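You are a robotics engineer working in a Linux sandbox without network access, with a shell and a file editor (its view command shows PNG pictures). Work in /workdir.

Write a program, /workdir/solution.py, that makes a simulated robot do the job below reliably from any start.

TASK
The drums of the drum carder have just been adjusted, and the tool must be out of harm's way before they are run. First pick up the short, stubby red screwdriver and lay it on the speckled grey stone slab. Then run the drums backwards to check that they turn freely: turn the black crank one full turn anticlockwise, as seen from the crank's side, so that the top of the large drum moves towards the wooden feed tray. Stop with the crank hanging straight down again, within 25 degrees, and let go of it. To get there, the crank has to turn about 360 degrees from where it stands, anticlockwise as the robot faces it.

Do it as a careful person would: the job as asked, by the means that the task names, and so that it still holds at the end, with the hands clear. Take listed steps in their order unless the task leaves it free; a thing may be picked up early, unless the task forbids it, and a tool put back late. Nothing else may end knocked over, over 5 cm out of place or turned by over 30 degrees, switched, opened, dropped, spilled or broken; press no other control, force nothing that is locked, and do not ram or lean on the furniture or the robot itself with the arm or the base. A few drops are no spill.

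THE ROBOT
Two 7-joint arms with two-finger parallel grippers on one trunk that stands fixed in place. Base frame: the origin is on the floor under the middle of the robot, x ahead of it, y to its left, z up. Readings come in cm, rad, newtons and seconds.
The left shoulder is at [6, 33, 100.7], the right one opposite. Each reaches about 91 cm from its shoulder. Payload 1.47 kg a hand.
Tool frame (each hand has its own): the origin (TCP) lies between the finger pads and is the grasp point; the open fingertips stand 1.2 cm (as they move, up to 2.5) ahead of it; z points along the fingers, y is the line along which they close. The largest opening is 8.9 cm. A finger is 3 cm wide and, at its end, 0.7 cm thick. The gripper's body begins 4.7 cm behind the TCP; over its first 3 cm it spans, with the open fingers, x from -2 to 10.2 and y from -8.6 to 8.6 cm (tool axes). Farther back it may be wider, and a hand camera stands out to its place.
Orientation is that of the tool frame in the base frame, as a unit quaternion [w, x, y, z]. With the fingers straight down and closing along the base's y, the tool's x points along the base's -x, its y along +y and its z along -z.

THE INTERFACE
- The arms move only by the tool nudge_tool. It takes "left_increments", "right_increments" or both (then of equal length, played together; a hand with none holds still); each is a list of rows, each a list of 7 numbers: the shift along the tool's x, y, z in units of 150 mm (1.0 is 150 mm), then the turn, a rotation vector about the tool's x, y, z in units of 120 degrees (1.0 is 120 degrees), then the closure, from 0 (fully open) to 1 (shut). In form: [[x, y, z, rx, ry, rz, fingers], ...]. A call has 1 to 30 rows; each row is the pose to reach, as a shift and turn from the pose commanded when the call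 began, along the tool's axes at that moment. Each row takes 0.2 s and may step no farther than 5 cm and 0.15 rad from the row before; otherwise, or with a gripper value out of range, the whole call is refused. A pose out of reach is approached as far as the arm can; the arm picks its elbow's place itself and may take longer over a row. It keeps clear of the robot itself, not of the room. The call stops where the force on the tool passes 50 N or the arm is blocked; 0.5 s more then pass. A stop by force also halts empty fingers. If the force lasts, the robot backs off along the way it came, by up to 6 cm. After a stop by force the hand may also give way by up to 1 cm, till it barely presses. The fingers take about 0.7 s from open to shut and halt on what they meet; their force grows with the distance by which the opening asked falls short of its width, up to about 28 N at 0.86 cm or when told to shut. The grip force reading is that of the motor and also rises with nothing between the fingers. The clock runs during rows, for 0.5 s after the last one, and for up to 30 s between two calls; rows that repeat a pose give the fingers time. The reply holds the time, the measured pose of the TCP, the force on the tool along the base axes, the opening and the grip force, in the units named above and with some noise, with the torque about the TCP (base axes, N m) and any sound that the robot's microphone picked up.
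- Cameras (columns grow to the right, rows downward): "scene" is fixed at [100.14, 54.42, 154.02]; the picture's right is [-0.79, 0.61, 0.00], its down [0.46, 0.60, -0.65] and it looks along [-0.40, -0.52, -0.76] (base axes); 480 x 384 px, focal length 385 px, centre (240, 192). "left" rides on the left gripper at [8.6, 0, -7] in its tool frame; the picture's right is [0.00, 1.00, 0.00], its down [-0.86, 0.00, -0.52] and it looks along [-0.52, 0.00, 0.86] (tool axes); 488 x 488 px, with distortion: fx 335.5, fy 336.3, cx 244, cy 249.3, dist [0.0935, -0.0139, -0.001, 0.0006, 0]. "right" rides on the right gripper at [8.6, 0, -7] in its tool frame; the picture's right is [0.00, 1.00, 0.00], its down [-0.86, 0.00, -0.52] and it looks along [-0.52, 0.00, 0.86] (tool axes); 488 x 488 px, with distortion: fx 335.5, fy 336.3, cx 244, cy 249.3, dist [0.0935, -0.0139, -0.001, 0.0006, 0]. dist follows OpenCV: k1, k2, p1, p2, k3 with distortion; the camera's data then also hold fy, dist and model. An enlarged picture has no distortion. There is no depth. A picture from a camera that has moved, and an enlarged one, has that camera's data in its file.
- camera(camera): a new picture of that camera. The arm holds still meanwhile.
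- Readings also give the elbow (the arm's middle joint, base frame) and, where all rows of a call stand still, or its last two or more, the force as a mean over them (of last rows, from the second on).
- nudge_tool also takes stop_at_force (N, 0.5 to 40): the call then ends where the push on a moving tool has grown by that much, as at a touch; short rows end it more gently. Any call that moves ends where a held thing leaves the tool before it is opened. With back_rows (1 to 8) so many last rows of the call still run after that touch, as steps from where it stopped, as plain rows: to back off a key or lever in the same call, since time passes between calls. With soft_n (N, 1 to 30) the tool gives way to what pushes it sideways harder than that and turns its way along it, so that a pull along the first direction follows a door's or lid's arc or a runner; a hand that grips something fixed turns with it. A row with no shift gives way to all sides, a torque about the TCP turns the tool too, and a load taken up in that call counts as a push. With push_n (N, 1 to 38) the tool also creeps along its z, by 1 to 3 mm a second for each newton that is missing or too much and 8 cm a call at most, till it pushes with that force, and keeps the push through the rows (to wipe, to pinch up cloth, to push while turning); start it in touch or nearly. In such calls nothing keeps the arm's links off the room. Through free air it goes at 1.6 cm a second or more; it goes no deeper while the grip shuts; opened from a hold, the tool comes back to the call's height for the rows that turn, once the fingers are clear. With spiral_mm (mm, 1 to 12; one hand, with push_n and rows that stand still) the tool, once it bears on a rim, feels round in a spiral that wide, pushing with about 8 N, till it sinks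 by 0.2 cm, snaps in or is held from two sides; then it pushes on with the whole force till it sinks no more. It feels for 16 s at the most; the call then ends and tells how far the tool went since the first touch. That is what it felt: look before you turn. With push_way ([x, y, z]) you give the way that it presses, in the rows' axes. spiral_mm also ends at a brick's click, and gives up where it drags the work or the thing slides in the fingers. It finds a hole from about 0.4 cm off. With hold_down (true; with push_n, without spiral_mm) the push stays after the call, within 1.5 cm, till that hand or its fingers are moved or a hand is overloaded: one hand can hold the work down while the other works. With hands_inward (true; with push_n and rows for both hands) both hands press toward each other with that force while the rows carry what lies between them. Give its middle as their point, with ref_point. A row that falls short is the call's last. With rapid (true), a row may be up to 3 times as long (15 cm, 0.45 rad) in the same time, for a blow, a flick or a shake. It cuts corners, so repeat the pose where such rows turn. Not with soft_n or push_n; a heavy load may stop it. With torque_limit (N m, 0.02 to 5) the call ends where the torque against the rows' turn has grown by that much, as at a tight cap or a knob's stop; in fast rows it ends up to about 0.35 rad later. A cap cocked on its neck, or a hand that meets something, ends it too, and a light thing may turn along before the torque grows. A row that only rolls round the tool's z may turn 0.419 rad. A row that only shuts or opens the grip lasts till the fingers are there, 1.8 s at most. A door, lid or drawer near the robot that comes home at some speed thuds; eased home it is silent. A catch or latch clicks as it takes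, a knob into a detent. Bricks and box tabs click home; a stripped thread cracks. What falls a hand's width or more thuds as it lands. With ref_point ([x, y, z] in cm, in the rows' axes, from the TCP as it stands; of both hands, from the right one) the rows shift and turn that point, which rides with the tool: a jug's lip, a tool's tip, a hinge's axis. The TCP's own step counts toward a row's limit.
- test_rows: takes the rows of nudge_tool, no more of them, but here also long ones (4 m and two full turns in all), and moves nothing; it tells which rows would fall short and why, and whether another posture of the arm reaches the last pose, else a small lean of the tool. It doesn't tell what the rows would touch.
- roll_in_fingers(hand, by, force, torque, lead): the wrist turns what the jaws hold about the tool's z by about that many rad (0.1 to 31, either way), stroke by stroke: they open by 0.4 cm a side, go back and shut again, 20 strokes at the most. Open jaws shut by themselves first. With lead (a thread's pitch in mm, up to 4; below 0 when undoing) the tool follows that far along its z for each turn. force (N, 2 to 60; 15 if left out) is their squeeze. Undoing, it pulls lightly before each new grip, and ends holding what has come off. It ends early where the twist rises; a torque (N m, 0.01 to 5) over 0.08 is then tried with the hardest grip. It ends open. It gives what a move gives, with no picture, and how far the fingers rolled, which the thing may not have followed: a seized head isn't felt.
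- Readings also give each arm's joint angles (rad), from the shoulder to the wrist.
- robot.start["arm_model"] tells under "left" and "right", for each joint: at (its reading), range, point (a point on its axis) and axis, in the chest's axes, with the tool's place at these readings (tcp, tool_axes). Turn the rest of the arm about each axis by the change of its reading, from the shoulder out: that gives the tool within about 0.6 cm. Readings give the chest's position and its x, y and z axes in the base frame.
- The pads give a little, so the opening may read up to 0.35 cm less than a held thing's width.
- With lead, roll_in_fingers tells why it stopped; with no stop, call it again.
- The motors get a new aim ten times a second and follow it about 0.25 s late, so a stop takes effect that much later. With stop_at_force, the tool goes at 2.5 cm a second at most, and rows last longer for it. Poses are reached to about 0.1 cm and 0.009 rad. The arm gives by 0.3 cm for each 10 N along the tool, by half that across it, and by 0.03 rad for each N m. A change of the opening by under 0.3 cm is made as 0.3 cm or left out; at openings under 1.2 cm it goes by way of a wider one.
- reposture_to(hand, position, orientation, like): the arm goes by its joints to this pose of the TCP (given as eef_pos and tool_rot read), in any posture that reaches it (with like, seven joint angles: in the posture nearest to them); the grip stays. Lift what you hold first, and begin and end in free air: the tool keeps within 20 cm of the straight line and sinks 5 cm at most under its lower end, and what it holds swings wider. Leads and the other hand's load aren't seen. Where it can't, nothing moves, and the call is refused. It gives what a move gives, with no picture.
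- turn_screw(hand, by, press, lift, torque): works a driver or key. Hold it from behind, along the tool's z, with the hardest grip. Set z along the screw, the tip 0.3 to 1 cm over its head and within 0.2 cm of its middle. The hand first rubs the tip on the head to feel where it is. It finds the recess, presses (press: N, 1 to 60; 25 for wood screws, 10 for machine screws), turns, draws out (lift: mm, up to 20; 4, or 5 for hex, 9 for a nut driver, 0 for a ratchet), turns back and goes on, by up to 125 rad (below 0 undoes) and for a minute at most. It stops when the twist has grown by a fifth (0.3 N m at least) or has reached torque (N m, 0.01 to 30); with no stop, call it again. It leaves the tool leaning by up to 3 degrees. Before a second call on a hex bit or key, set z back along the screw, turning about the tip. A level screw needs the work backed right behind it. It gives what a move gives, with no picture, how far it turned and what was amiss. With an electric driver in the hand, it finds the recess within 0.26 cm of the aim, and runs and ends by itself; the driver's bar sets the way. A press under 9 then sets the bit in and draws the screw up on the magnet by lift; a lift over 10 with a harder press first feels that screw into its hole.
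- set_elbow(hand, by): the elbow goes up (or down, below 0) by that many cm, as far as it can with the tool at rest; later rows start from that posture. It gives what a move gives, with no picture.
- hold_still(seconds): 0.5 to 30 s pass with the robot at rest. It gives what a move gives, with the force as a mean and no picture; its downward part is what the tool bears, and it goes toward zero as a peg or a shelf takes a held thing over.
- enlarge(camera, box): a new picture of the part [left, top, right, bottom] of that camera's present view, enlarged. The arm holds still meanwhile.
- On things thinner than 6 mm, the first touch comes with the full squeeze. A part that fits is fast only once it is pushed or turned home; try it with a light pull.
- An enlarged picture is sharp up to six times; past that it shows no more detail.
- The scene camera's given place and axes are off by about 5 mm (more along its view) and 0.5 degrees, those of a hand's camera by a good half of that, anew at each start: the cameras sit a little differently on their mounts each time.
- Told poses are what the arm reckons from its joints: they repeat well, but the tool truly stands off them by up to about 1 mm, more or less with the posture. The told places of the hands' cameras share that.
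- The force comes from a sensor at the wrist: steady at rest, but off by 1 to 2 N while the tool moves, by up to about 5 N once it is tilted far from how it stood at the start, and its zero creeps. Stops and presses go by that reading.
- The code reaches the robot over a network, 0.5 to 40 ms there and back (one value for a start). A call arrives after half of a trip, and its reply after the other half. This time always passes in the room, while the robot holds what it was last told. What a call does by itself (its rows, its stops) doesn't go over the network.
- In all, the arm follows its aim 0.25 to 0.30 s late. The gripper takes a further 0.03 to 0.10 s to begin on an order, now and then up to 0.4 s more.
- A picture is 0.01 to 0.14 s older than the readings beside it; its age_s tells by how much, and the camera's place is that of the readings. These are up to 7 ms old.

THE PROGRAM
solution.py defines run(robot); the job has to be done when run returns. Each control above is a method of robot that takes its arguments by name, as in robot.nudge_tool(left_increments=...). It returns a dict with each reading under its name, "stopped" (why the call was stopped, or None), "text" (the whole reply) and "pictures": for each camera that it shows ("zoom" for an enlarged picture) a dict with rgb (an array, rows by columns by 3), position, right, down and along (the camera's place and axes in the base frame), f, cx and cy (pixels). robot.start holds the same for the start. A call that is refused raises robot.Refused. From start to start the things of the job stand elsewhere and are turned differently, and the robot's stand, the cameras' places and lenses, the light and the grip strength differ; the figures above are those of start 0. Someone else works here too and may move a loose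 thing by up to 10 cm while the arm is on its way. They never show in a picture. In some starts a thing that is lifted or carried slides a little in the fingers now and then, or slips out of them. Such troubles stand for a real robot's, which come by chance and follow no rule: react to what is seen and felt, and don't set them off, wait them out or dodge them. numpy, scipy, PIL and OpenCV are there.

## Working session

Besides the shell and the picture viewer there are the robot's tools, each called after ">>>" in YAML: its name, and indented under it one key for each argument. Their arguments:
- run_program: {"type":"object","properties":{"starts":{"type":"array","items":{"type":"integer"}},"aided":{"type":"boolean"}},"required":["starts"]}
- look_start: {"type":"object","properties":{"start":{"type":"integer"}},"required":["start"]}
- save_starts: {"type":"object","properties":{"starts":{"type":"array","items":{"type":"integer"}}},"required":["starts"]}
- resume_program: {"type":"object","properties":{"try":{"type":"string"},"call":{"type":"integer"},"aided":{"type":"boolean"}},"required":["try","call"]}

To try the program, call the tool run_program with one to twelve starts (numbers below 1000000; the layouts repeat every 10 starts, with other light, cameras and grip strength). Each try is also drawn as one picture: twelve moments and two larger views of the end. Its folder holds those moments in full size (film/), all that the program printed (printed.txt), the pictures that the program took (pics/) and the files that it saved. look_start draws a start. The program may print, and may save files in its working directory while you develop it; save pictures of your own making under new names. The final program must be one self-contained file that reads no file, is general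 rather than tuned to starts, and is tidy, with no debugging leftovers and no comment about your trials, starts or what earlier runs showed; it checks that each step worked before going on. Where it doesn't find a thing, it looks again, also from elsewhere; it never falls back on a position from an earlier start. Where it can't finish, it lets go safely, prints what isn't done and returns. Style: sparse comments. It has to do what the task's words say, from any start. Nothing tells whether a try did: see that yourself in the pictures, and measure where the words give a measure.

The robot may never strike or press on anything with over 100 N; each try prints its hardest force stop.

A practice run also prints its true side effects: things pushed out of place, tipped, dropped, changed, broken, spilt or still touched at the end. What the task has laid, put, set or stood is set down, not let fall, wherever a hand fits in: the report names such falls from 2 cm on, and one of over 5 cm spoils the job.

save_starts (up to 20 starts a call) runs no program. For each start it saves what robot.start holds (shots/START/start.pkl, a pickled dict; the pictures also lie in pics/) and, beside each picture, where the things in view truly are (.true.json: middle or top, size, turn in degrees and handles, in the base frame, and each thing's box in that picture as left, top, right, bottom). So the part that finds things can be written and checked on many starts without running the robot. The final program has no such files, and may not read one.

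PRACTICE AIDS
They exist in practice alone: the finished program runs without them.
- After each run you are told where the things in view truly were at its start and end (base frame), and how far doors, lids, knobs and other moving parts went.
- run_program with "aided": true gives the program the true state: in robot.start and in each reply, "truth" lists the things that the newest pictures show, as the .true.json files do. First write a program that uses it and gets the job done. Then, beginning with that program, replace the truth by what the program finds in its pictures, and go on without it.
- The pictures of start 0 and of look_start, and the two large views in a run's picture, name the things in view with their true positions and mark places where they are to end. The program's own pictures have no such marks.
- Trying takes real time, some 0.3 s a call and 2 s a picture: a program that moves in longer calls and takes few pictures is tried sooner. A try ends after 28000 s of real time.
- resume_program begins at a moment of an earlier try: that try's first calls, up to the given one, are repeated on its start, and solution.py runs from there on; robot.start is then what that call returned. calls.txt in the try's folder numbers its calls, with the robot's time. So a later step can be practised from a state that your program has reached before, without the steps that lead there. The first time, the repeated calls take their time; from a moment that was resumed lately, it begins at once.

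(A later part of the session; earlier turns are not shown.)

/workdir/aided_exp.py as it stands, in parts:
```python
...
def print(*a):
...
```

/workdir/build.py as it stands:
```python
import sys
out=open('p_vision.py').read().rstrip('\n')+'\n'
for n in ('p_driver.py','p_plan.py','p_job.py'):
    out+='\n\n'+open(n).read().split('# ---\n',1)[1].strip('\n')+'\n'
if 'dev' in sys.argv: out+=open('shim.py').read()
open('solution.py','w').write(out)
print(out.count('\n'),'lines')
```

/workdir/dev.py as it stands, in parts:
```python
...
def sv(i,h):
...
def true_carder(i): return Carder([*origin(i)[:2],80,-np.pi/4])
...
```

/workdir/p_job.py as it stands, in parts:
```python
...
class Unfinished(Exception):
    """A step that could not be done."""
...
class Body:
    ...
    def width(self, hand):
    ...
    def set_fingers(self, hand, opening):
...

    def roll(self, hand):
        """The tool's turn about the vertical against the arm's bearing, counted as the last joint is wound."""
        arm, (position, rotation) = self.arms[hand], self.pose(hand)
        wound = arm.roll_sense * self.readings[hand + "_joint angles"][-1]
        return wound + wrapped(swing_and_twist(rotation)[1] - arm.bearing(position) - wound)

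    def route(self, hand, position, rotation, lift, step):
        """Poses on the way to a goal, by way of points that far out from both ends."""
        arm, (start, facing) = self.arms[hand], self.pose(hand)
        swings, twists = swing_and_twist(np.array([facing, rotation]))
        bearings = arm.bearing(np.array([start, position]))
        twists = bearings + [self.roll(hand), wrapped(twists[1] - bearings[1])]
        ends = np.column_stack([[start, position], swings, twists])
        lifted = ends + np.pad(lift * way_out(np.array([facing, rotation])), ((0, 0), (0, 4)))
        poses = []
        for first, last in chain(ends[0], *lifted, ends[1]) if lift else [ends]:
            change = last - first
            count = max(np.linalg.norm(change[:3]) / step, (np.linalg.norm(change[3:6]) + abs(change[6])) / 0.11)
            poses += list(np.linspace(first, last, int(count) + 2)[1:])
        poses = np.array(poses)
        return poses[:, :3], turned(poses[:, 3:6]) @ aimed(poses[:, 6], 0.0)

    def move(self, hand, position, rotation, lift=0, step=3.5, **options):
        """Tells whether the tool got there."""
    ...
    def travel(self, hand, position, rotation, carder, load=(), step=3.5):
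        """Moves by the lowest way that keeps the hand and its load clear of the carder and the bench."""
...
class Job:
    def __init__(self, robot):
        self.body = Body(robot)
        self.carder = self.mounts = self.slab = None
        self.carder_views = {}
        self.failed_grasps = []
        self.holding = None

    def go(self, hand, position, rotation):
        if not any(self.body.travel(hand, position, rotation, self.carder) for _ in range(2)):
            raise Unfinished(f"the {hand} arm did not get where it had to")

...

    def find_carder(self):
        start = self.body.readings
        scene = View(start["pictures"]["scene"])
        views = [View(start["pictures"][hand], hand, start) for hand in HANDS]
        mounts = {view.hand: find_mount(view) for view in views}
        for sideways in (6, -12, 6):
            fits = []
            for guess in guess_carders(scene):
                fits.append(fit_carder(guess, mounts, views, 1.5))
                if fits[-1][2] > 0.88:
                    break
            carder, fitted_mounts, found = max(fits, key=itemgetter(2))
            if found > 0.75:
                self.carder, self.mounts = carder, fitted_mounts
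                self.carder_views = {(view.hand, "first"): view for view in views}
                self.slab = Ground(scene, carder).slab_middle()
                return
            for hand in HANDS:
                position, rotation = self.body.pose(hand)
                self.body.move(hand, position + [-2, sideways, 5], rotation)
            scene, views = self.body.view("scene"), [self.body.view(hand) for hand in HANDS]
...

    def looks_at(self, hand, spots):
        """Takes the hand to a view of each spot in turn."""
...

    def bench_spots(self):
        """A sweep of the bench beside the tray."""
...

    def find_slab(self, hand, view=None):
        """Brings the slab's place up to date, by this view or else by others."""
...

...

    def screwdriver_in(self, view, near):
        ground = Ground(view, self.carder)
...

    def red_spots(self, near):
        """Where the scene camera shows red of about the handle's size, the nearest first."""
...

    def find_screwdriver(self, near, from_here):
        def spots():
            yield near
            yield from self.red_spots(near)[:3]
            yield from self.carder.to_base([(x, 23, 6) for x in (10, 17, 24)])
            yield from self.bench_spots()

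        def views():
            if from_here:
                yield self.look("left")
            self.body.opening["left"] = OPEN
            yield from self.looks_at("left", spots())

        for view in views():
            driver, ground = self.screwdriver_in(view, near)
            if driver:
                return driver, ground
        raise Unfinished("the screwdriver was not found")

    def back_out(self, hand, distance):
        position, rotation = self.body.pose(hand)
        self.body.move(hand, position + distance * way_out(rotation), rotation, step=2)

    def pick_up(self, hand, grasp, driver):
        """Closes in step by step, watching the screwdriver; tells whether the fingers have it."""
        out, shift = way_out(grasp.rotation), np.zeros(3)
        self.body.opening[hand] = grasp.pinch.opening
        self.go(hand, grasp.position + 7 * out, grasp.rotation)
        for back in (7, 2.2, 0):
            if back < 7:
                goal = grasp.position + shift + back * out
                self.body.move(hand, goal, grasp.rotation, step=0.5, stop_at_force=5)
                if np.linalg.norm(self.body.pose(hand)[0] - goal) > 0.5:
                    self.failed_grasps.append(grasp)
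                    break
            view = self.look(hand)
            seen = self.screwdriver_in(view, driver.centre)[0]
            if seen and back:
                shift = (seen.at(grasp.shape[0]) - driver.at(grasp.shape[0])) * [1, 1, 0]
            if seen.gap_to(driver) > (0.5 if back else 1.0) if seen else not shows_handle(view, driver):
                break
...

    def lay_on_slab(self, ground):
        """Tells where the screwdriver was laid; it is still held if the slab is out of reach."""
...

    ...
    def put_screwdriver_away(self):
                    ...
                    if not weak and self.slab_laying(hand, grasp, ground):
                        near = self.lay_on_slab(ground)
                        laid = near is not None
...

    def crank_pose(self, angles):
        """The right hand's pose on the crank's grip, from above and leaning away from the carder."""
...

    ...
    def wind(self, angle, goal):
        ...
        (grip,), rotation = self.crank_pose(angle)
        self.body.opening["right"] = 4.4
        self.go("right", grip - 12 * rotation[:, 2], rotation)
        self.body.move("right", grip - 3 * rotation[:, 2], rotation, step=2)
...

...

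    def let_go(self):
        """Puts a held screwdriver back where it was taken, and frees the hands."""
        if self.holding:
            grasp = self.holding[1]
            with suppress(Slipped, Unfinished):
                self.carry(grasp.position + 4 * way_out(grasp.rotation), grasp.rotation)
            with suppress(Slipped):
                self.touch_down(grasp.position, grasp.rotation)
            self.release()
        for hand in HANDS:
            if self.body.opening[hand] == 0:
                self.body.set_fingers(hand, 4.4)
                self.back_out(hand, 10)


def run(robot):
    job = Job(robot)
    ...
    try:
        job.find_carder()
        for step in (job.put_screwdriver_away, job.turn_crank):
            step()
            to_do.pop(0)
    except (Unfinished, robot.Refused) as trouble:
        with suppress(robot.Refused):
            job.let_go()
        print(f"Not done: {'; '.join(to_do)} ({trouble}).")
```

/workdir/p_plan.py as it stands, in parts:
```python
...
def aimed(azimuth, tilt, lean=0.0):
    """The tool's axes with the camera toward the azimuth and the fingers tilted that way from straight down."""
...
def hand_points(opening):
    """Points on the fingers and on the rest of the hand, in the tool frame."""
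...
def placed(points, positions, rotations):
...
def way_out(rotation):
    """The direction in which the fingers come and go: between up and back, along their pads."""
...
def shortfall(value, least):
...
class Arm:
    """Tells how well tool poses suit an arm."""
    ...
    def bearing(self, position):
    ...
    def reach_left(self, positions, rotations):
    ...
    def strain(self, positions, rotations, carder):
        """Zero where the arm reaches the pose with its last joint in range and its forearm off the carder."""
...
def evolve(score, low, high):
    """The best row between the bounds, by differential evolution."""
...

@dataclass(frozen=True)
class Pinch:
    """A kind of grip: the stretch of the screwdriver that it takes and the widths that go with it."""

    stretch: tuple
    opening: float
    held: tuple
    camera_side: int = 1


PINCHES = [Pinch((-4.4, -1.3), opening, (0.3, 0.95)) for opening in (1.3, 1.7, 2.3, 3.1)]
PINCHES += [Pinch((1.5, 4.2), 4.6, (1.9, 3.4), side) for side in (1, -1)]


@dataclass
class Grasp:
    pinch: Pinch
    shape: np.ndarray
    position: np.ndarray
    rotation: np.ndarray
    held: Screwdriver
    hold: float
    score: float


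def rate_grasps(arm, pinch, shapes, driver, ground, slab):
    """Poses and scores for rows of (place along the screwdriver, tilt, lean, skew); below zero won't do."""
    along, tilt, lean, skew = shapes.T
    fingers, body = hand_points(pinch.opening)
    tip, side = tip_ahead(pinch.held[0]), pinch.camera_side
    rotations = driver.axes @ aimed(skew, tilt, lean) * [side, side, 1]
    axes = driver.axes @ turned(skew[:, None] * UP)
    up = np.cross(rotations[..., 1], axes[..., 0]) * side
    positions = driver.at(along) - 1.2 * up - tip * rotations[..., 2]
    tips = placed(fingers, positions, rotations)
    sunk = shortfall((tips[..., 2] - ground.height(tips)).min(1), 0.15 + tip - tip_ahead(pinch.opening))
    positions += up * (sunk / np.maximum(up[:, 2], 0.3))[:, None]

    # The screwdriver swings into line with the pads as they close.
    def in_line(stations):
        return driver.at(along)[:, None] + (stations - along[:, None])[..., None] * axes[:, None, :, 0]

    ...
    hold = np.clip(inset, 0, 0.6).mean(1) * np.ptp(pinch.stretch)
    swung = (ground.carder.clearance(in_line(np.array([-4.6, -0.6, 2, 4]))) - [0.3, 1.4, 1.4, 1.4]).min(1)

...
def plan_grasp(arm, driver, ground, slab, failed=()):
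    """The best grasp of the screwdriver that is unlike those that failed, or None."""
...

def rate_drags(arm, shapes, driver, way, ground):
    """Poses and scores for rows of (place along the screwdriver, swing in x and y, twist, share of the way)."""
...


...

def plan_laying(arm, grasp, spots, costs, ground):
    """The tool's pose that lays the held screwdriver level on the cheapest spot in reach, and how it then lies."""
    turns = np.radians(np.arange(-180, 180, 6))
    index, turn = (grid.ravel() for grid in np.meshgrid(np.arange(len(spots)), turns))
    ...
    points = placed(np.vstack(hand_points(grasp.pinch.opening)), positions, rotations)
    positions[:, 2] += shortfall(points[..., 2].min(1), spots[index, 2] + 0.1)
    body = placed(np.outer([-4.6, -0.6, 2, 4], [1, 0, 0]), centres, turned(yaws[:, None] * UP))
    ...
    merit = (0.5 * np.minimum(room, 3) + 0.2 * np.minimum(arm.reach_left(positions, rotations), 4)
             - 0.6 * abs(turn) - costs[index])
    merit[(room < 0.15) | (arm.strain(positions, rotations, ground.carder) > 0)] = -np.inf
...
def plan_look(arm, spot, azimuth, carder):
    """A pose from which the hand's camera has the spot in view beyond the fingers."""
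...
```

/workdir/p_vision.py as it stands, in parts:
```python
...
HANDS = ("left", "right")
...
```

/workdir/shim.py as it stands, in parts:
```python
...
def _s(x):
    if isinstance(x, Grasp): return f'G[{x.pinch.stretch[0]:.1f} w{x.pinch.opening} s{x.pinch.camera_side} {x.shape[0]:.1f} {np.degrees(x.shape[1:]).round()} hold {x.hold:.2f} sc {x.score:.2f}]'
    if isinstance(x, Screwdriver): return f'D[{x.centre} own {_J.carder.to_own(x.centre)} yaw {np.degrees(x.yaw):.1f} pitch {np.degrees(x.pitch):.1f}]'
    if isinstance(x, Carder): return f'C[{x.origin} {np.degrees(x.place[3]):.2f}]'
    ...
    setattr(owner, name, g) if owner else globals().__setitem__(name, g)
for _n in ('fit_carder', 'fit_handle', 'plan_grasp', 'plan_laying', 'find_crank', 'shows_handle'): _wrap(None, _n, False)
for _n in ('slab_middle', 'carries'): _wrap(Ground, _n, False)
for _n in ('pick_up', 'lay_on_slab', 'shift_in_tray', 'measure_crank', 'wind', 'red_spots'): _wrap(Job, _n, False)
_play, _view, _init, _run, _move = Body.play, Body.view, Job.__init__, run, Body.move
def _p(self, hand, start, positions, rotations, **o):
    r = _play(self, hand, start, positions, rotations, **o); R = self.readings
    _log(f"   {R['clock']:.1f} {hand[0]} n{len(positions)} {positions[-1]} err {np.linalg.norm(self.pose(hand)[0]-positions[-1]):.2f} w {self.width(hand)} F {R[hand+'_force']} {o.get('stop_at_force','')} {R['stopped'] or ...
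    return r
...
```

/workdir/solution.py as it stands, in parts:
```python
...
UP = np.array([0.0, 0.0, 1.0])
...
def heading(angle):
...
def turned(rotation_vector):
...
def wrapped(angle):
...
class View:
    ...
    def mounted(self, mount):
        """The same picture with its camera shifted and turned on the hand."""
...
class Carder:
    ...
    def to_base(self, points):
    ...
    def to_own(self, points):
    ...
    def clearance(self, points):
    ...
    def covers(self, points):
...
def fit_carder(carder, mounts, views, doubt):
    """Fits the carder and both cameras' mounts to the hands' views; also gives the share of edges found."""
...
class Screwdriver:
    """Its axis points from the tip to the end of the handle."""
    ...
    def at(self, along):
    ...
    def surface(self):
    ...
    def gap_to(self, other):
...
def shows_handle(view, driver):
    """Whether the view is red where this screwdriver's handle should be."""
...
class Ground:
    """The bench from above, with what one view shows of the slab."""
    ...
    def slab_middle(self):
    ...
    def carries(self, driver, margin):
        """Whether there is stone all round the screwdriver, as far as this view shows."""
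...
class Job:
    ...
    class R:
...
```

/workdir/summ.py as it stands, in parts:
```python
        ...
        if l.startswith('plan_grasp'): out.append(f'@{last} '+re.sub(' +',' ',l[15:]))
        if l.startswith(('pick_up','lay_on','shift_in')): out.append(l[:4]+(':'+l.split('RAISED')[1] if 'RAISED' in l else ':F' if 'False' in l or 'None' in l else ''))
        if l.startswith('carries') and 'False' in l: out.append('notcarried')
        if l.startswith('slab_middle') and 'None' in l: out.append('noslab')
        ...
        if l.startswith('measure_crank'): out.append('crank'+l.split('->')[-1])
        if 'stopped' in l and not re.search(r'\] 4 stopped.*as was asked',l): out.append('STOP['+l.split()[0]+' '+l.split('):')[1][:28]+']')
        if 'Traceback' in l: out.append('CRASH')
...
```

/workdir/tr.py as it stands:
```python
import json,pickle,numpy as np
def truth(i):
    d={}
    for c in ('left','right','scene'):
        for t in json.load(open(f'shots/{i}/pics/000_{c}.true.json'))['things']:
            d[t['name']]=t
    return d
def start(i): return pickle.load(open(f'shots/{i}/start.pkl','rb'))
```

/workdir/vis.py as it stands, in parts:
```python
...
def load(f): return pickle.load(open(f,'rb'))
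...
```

```bash
cd /workdir && python3 - <<'E'
from dev import *
import glob
for d in ('009_start1','010_start100','010_start109','010_start122','010_start103'):
    F=sorted(glob.glob(f'runs/{d}/v*.pkl'))
    for f in (F[0],F[3],F[-3]):
        l=load(f)['last']; print(d,f[-7:-4],l['left_joint angles'],l['left_elbow'])
    l=load(F[-1])['last']; print('   end L',l['left_joint angles'],'R',l['right_joint angles'])
l=load('runs/012_start114/v12.pkl')['last']; print(l['right_joint angles'],l['right_elbow'])
m=start(0)['arm_model']
for h in HANDS: print(h,np.array(m[h]['axis'][:2]),np.array(m[h]['point'][:2]))
print({tuple(np.round(start(i)['left_joint angles'],1)) for i in range(0,30)}.__len__(), [start(i)['left_joint angles'][:3] for i in range(0,60,7)])
E
```

```text
009_start1 v01 [2.51, -0.478, -2.112, 1.901, 0.049, 0.283, -0.639] [21.51, 38.71, 125.51]
009_start1 v04 [3.056, -0.984, -2.244, 0.939, -0.552, 1.203, -0.194] [32.5, 31.18, 114.2]
009_start1 v11 [2.403, -1.051, -2.005, 0.937, -0.595, 1.623, -0.672] [28.81, 47.28, 113.4]
   end L [1.094, -0.787, -0.607, 1.998, -0.426, 1.805, -0.375] R [0.648, 0.03, 0.197, 1.684, -0.267, 1.449, -1.471]
010_start100 v01 [0.658, 0.52, -0.29, 1.524, 0.878, 0.49, -0.988] [21.88, 22.6, 123.58]
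010_start100 v04 [0.403, 1.045, -0.009, 0.885, 1.117, 0.693, -0.885] [31.8, 22.0, 110.79]
010_start100 v14 [0.206, 0.384, -0.393, 1.73, 0.714, 0.96, -1.293] [21.5, 31.8, 126.12]
   end L [0.318, -0.569, -0.201, 2.023, -0.113, 1.679, -0.623] R [0.876, -0.124, -0.243, 1.857, -0.29, 1.372, -1.667]
010_start109 v01 [0.717, 0.646, -0.52, 1.377, 1.077, 0.658, -1.108] [23.81, 20.99, 121.31]
010_start109 v04 [0.546, 1.203, -0.452, 0.693, 0.965, 0.852, -0.757] [31.99, 19.89, 106.92]
010_start109 v09 [0.169, 0.728, -0.56, 1.323, 1.089, 1.152, -1.449] [29.0, 31.89, 119.59]
   end L [0.56, -0.611, -0.356, 2.021, -0.197, 1.695, -0.555] R [0.934, 0.054, -0.311, 1.665, -0.244, 1.391, -1.695]
010_start122 v01 [0.651, 0.302, -0.159, 1.84, 0.827, 0.321, -0.965] [17.41, 25.4, 127.1]
010_start122 v04 [0.642, 0.836, -0.302, 0.983, 0.489, 1.08, -0.466] [26.99, 19.21, 116.6]
010_start122 v11 [0.267, -0.175, -0.18, 2.456, 0.911, 0.709, -1.459] [6.2, 33.92, 130.49]
   end L [-0.021, -0.553, 0.01, 2.028, 0.01, 1.665, -0.613] R [0.913, -0.311, -0.157, 2.035, -0.314, 1.417, -1.552]
010_start103 v01 [0.583, 0.431, -0.311, 1.641, 0.976, 0.529, -1.162] [20.87, 25.11, 125.2]
010_start103 v04 [0.525, 0.976, -0.305, 1.026, 0.773, 0.82, -0.782] [30.21, 20.8, 112.99]
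010_start103 v08 [0.431, -0.012, -0.436, 2.246, 0.714, 0.724, -1.251] [10.9, 33.2, 130.1]
   end L [0.297, -0.574, -0.192, 2.033, -0.099, 1.67, -0.483] R [1.6, 0.045, -0.881, 1.689, -0.229, 1.407, -1.607]
[0.508, 0.956, -0.197, 1.0, 0.136, 0.696, -0.161] [30.0, -20.79, 113.4]
left [[ 0.    0.   -1.  ]
 [ 0.95  0.32  0.  ]] [[ 6. 33.  0.]
 [ 6. 33.  0.]]
right [[ 0.    0.    1.  ]
 [-1.    0.01  0.  ]] [[  6. -33.   0.]
 [  6. -33.   0.]]
26 [[1.25, -0.483, -0.721], [0.843, -0.279, -0.178], [0.684, -0.422, -0.115], [1.583, -0.77, -0.901], [0.742, -0.508, -0.368], [1.635, -0.398, -0.981], [0.993, -0.244, -0.492], [0.864, -0.536, -0.271], [0.862, -0.265, -0.192]]
```

```bash
cd /workdir && python3 - <<'E'
s=open('p_plan.py').read()
a=s.index("def rate_drags("); b=s.index("def plan_laying(")
s=s[:a]+'''@dataclass
class Drag:
    hand: str
    position: np.ndarray
    rotation: np.ndarray
    way: np.ndarray
    score: float


def rate_drags(arm, shapes, driver, way, ground):
    """Poses and scores for rows of (place along the screwdriver, swing in x and y, twist, share of the way)."""
    along, twist, share = shapes[:, [0, 3, 4]].T
    rotations = turned(shapes[:, 1:4] * [1, 1, 0]) @ aimed(twist + arm.bearing(driver.centre), 0.0)
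    points = placed(np.vstack(hand_points(0.0)), np.zeros((len(shapes), 3)), rotations)
    lowness = np.exp((points[..., 2:].min(1, keepdims=True) - points[..., 2:]) / 0.03)
    # Pressed on its shaft, the screwdriver rocks over its collar till the tip is down.
    height = np.where(along < driver.COLLAR, 0.4 + 0.23 * along, np.interp(along, *driver.HANDLE))
    positions = driver.at(along) + np.outer(height, UP) - (points * lowness).sum(1) / lowness.sum(1)
    points += positions[:, None]
    drawn = np.outer(share, way)
    steps = [0 * drawn, drawn / 2, drawn, drawn + UP, UP + 0 * drawn, UP + 3 * way_out(rotations)]
    room = np.min([ground.carder.clearance(points + step[:, None]).min(1) for step in steps], 0)
    merit = (3 + np.minimum(room, 1.2) + 1.5 * share + 0.15 * np.minimum(arm.reach_left(positions, rotations), 3)
             - 0.5 * np.linalg.norm(shapes[:, 1:3], axis=1) - 0.1 * abs(twist) - 0.1 * abs(along - 2))
    fault = shortfall(room, 0.25) + sum(arm.strain(positions + step, rotations, ground.carder) for step in (0, drawn))
    return positions, rotations, np.where(fault > 0, -fault, merit)


def plan_drag(arms, driver, way, ground):
    """How shut fingers can press on the screwdriver and draw it along the way, or None."""
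    def best_of(arm, first, last):
        shape = evolve(lambda shapes: rate_drags(arm, shapes, driver, way, ground)[-1],
                       (first, -1.25, -1.25, -1.7, 0.3), (last, 1.25, 1.25, 1.7, 1))
        (position,), (rotation,), (score,) = rate_drags(arm, shape[None], driver, way, ground)
        return Drag(arm.hand, position, rotation, shape[4] * way, score)

    for stretch in ((-0.4, 3.4), (-4.3, -3.3)):
        best = max((best_of(arm, *stretch) for arm in arms), key=lambda drag: drag.score)
        if best.score > 0:
            return best
    return None


'''+s[b:]
open('p_plan.py','w').write(s)

s=open('p_job.py').read()
def sub(a,b,new):
    global s
    i=s.index(a); j=s.index(b,i); s=s[:i]+new+s[j:]
sub("    def roll(self, hand):","    def route(",'''    def reposture(self, hand, position, rotation):
        """Goes there with the elbow up and all joints far from their stops."""
        orientation = np.roll(Rot.from_matrix(rotation).as_quat(), 1)
        self.readings = self.robot.reposture_to(hand=hand, position=position.tolist(), orientation=orientation.tolist(),
                                                like=[0, 0.15, 0, 1.7, 0, 1.2, 0])

''')
s=s.replace('''        twists = bearings + [self.roll(hand), wrapped(twists[1] - bearings[1])]
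''','''        # Twists are counted as the last joint is wound, so that the tool never turns through its stop.
        wound = np.array([arm.roll_sense * self.readings[hand + "_joint angles"][-1], 0])
        twists = bearings + wound + wrapped(twists - bearings - wound)
''')
sub("    def go(self","    def find_carder(",'''    def go(self, hand, position, rotation, opening=None):
        """Travels there; the fingers narrow before the way and widen after it."""
        if opening is not None and opening < self.body.opening[hand]:
            self.body.set_fingers(hand, opening)
        if not any(self.body.travel(hand, position, rotation, self.carder) for _ in range(2)):
            raise Unfinished(f"the {hand} arm did not get where it had to")
        if opening is not None and opening > self.body.opening[hand]:
            self.body.set_fingers(hand, opening)

    def rest_pose(self, hand):
        return self.body.arms[hand].shoulder + [46, 0, 18], aimed(0.0, 0.2)

    def park(self, hand):
        self.go(hand, *self.rest_pose(hand))

    def raise_hands(self):
        for hand in HANDS:
            position, rotation = self.body.pose(hand)
            self.body.move(hand, np.r_[position[:2], self.rest_pose(hand)[0][2]], rotation)
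            try:
                self.body.reposture(hand, *self.rest_pose(hand))
            except self.body.robot.Refused:
                self.park(hand)

    def look(self, hand, survey=None):
        """A picture from the hand; the first one of a survey's name also goes into the fit of the carder."""
        view = self.body.view(hand)
        if survey and survey not in self.carder_views:
            views = {**self.carder_views, survey: view}
            carder, mounts, found = fit_carder(self.carder, self.mounts, views.values(), 0.5)
            if found > 0.75:
                self.carder, self.mounts, self.carder_views = carder, mounts, views
        return view.mounted(self.mounts[hand])

''')
s=s.replace('{(view.hand, "first"): view for view in views}','{view.hand: view for view in views}')
sub("    def looks_at(","    def bench_spots(",'''    def looks_at(self, spots):
        """Takes the left hand to a view of each spot in turn."""
        arm, seen = self.body.arms["left"], []
        for spot in spots:
            if any(np.linalg.norm(spot - other) < 4 for other in seen):
                continue
            seen.append(spot)
            azimuth, survey = arm.bearing(spot), None
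            if self.carder.covers(spot):
                spot = self.carder.to_base([self.carder.to_own(spot)[0], 25, 6])
                azimuth, survey = self.carder.place[3], "tray"
            pose = plan_look(arm, spot, azimuth, self.carder)
            if pose and self.body.travel("left", *pose, self.carder):
                yield self.look("left", survey)

''')
sub("    def find_slab(","    def screwdriver_in(",'''    def find_slab(self, views):
        """Brings the slab's place up to date by the first view that shows it."""
        for view in views:
            middle = Ground(view, self.carder).slab_middle()
            if middle is not None:
                self.slab = middle
                return True
        return False

''')
sub("    def find_screwdriver(","    def crank_pose(",'''    def find_screwdriver(self, near, from_here):
        def spots():
            yield near
            yield from self.red_spots(near)[:3]
            yield from self.carder.to_base([(x, 23, 6) for x in (10, 17, 24)])
            yield from self.bench_spots()

        def views():
            if from_here:
                yield self.look("left")
            yield from self.looks_at(spots())

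        for view in views():
            driver, ground = self.screwdriver_in(view, near)
            if driver:
                return driver, ground
        raise Unfinished("the screwdriver was not found")

    def back_out(self, hand, distance):
        position, rotation = self.body.pose(hand)
        self.body.move(hand, position + distance * way_out(rotation), rotation, step=2)

    def draw_out(self, driver, ground):
        """Draws the screwdriver with a fingertip to where it is easier to take; tells where that is."""
        goal = (14.5, 23, 0) if self.carder.covers(driver.centre) else (0, 37, 0)
        way = (self.carder.to_base(goal) - driver.centre) * [1, 1, 0]
        way *= min(1, 10 / np.linalg.norm(way))
        drag = plan_drag(self.body.arms.values(), driver, way, ground) if np.linalg.norm(way) > 1 else None
        if drag is None:
            return None
        hand, rotation = drag.hand, drag.rotation
        if hand == "right":
            self.park("left")
        self.go(hand, drag.position + UP + 6 * way_out(rotation), rotation, 0.0)
        if (self.body.move(hand, drag.position + 1.2 * UP, rotation, step=0.5, stop_at_force=4)
                and not self.body.move(hand, drag.position - 0.6 * UP, rotation, step=0.25, stop_at_force=3)):
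            self.body.move(hand, self.body.pose(hand)[0] + drag.way, rotation, step=0.4,
                           push_n=4, push_way=(-UP @ rotation).tolist())
        self.body.move(hand, self.body.pose(hand)[0] + UP, rotation, step=0.3)
        self.back_out(hand, 6)
        if hand == "right":
            self.park("right")
        return driver.centre + drag.way

    def pick_up(self, grasp, driver):
        """Closes in step by step, watching the screwdriver; tells whether the fingers have it."""
        out, shift = way_out(grasp.rotation), np.zeros(3)
        self.go("left", grasp.position + 7 * out, grasp.rotation, grasp.pinch.opening)
        for back in (7, 2.2, 0):
            goal = grasp.position + shift + back * out
            if back < 7:
                self.body.move("left", goal, grasp.rotation, step=0.5, stop_at_force=5)
            view = self.look("left")
            seen = self.screwdriver_in(view, driver.centre)[0]
            in_place = seen.gap_to(driver) < (0.6 if back else 1.0) if seen else shows_handle(view, driver)
            if not in_place:
                break
            if np.linalg.norm(self.body.pose("left")[0] - goal) > 0.9:
                self.failed_grasps.append(grasp)
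                break
            if seen:
                shift = (seen.at(grasp.shape[0]) - driver.at(grasp.shape[0])) * [1, 1, 0]
        else:
            self.body.set_fingers("left", 0.0)
            if grasp.pinch.fits(self.body.width("left")):
                self.grasp = grasp
                return True
            self.failed_grasps.append(grasp)
            self.body.set_fingers("left", grasp.pinch.opening)
        self.back_out("left", 8 - back)
        return False

    def check_hold(self):
        if self.body.readings["stopped"]:
            self.body.set_fingers("left", 0.0)
        if not self.grasp.pinch.fits(self.body.width("left")):
            raise Slipped

    def lift(self):
        self.back_out("left", 4)
        self.check_hold()

    def carry(self, position, rotation):
        load = (self.grasp.held.surface() - self.grasp.position) @ self.grasp.rotation
        for _ in range(3):
            arrived = self.body.travel("left", position, rotation, self.carder, load, step=2)
            self.check_hold()
            if arrived:
                return
        raise Unfinished("the way was blocked with the screwdriver in the hand")

    def touch_down(self, position, rotation):
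        """Lowers the screwdriver till it bears on what is under it."""
        for force in (4, 10):
            self.body.move("left", position - 0.4 * UP, rotation, step=0.4, stop_at_force=force)
            self.check_hold()
            if self.body.pose("left")[0][2] < position[2] + 0.5:
                return

    def release(self):
        self.body.set_fingers("left", self.grasp.pinch.opening)
        self.grasp = None
        self.back_out("left", 10)

    def lay_on_slab(self, ground):
        """Carries the screwdriver to the slab, which it keeps an eye on, and sets it down; tells where."""
        def views():
            yield self.look("left")
            yield self.body.view("scene")
            self.carry(position + 16 * way_out(rotation), rotation)
            yield self.look("left")

        def over_stone():
            return tries_left == 0 or Ground(self.look("left"), self.carder).carries(laid, 1 + 0.4 * tries_left)

        self.lift()
        for tries_left in range(5, -1, -1):
            aimed_at = self.slab
            laying = plan_laying(self.body.arms["left"], self.grasp, aimed_at, self.carder)
            if laying is None:
                raise Unfinished("the slab is out of reach")
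            position, rotation, laid = laying
            self.carry(position + 4 * UP, rotation)
            if not self.find_slab(views()) or np.linalg.norm(self.slab - aimed_at) > (2.5 if tries_left > 2 else 4):
                continue
            self.body.move("left", position + 1.2 * UP, rotation, step=0.7, stop_at_force=8)
            self.check_hold()
            if over_stone():
                self.touch_down(position, rotation)
                if over_stone():
                    self.release()
                    return laid.centre
            self.lift()
        raise Unfinished("no clear place on the slab was found")

    def lies_on_slab(self, driver, ground):
        middle = ground.slab_middle()
        central = middle is not None and np.linalg.norm(middle - driver.centre) < 4
        return abs(driver.pitch) < 0.15 and (central or ground.carries(driver, 1.8))

    def put_screwdriver_away(self):
        if self.slab is None and not self.find_slab(self.looks_at(self.bench_spots())):
            raise Unfinished("the slab was not found")
        near, from_here, laid, drags = self.carder.to_base([15, 23, 6]), False, False, 0
        for _ in range(16):
            driver, ground = self.find_screwdriver(near, from_here)
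            if laid and self.lies_on_slab(driver, ground):
                self.park("left")
                return
            near, from_here, laid = driver.centre, True, False
            grasp = plan_grasp(self.body.arms["left"], driver, ground, self.slab, self.failed_grasps)
            if drags < 5 and (grasp is None or grasp.hold < 0.3):
                drawn_to = self.draw_out(driver, ground)
                if drawn_to is not None:
                    near, from_here, drags = drawn_to, False, drags + 1
                    continue
            if grasp is None:
                raise Unfinished("the screwdriver lies where the fingers cannot get at it")
            try:
                if self.pick_up(grasp, driver):
                    near, laid = self.lay_on_slab(ground), True
            except Slipped:
                near = self.body.pose("left")[0]
                near[2] = ground.height(near) + Screwdriver.REST
                self.release()
        raise Unfinished("the screwdriver did not come to lie on the slab")

''')
s=s.replace('''        self.body.opening["right"] = 4.4
        self.go("right", grip - 12 * rotation[:, 2], rotation)''','''        self.go("right", grip - 12 * rotation[:, 2], rotation, 4.4)''')
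sub("    def let_go(","def run(",'''    def let_go(self):
        """Puts a held screwdriver back where it was taken, frees the crank and raises the hands."""
        if self.grasp:
            with suppress(Slipped, Unfinished):
                self.carry(self.grasp.position + 4 * way_out(self.grasp.rotation), self.grasp.rotation)
            with suppress(Slipped):
                self.touch_down(self.grasp.position, self.grasp.rotation)
            self.release()
        if self.body.opening["right"] < self.body.width("right") - 1:
            self.body.set_fingers("right", 4.4)
            self.back_out("right", 10)
        for hand in HANDS if self.carder else ():
            self.park(hand)


''')
s=s.replace("        job.find_carder()\n","        job.find_carder()\n        job.raise_hands()\n").replace("with suppress(robot.Refused):\n            job.let_go()","with suppress(Unfinished, robot.Refused):\n            job.let_go()")
s=s.replace("        self.holding = None\n","").replace("self.carder = self.mounts = self.slab = None","self.carder = self.mounts = self.slab = self.grasp = None")
s=s.replace("def lay_on_slab(self, ground):","def lay_on_slab(self):").replace("self.lay_on_slab(ground)","self.lay_on_slab()")
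open('p_job.py','w').write(s)

s=open('p_plan.py').read()
sub("def plan_laying(","    turns = np",'''def plan_laying(arm, grasp, slab, carder):
    """The tool's pose that lays the held screwdriver level near the slab's middle, and how it then lies; or None."""
    spots = slab + [0 * UP, *(radius * heading(angle) for radius in (1.5, 3, 4.5) for angle in np.arange(8) * np.pi / 4)]
''')
i=s.index("def plan_laying("); s=s[:i]+s[i:].replace("ground.carder","carder").replace("spots[index, 2] + 0.1","slab[2] + 0.1").replace("costs[index]","0.15 * ((spots[index] - slab) ** 2).sum(1)")
s=s.replace('''    camera_side: int = 1

''','''    camera_side: int = 1

    def fits(self, width):
        return self.held[0] < width < self.held[1]

''')
open('p_plan.py','w').write(s)

s=open('shim.py').read()
s=s.replace("'shift_in_tray'","'draw_out'").replace("'plan_laying',","'plan_laying', 'plan_drag',")
s=s.replace("    if isinstance(x, Screwdriver)","    if isinstance(x, Drag): return f'DR[{x.hand} way {x.way @ _J.carder.axes} z {x.rotation[:,2] @ _J.carder.axes} at {_J.carder.to_own(x.position)} sc {x.score:.1f}]'\n    if isinstance(x, Screwdriver)")
s=s.replace("""{R['stopped'] or ''}")""","""q {np.array(R[hand+'_joint angles'][:3]).round(1)} {R['stopped'] or ''}")""")
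open('shim.py','w').write(s)
s=open('summ.py').read()
s=s.replace("'shift_in'","'draw_out'").replace(r"\] 4 stopped.*as was asked",r"\] [34] q.*stopped.*as was asked").replace("        if l.startswith('carries')","        if l.startswith('plan_drag'): out.append(re.sub(' +',' ',l[14:].split(' z ')[0]))\n        if l.startswith('carries')")
open('summ.py','w').write(s)
E
grep -n "holding" p_job.py; python3 build.py dev; python3 -m pyflakes solution.py 2>/dev/null | head
cat > t28.py <<'E'
import os; os.environ['OMP_NUM_THREADS']='1'; os.environ['OPENBLAS_NUM_THREADS']='1'
from t23 import *
from multiprocessing import Pool
cv2.setNumThreads(1)
def job(x):
    i,a,b=x
    c=true_carder(i); G=Ground(sv(i,'scene'),c); slab=G.slab_middle()
    d=Screwdriver(c.to_base([a,b,5.93]),-np.pi/4); way=c.to_base([14.5,23,5.93])-d.centre
    r=plan_drag([Arm(h,start(i)) for h in HANDS],d,way,G)
    if r: return r.hand[0]+('s' if c.to_own(r.position+2.4*r.rotation[:,2])[2]<6.9 and (c.to_own(r.position)[0]-a)<-4 else ' ')
    return 'p ' if plan_grasp(Arm('left',start(i)),d,G,slab) else '- '
if __name__=='__main__':
  for i in (9,0):
    As=(9.5,20,21.5,23,24,24.8); Bs=(19.2,20.5,22,23.5,25)
    with Pool(2) as p: R=p.map(job,[(i,a,b) for b in Bs for a in As])
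    print('L',i,As)
    for k,b in enumerate(Bs): print(b,R[k*6:k*6+6])
E
time python3 t28.py
```

```text
1255 lines
L 9 (9.5, 20, 21.5, 23, 24, 24.8)
19.2 ['l ', 'r ', 'r ', 'r ', '- ', '- ']
20.5 ['r ', 'r ', 'r ', 'r ', 'r ', 'r ']
22 ['r ', 'r ', 'r ', 'r ', 'r ', '- ']
23.5 ['r ', 'r ', 'r ', '- ', '- ', '- ']
25 ['r ', 'r ', '- ', '- ', '- ', '- ']
L 0 (9.5, 20, 21.5, 23, 24, 24.8)
19.2 ['r ', 'r ', 'r ', 'r ', 'r ', 'r ']
20.5 ['r ', 'r ', 'r ', 'r ', 'r ', 'r ']
22 ['r ', 'r ', 'r ', 'r ', 'r ', 'r ']
23.5 ['r ', 'r ', 'r ', 'r ', 'r ', 'r ']
25 ['r ', 'r ', 'r ', 'r ', 'r ', 'r ']
real	0m35.110s
user	1m3.663s
sys	0m1.612s
```

```bash
cd /workdir && python3 - <<'E'
s=open('p_plan.py').read()
def sub(a,b,new):
    global s
    i=s.index(a); j=s.index(b,i); s=s[:i]+new+s[j:]
sub("    # Pressed on its shaft","    points += positions",'''    tops = driver.at(along) + np.outer(np.interp(along, *driver.HANDLE), UP)
    positions = tops - (points * lowness).sum(1) / lowness.sum(1)
''')
sub("def plan_drag(","def plan_laying(",'''def plan_drag(arms, driver, way, ground):
    """How shut fingers can press on the handle and draw it along the way, or None."""
    def best_of(arm):
        shape = evolve(lambda shapes: rate_drags(arm, shapes, driver, way, ground)[-1],
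                       (-0.4, -1.25, -1.25, -1.7, 0.3), (3.4, 1.25, 1.25, 1.7, 1))
        (position,), (rotation,), (score,) = rate_drags(arm, shape[None], driver, way, ground)
        return Drag(arm.hand, position, rotation, shape[4] * way, score)

    best = max(map(best_of, arms), key=lambda drag: drag.score * (1.15 if drag.hand == "left" else 1))
    return best if best.score > 0 else None


''')
open('p_plan.py','w').write(s)
E
python3 build.py dev
```

```text
1251 lines
```

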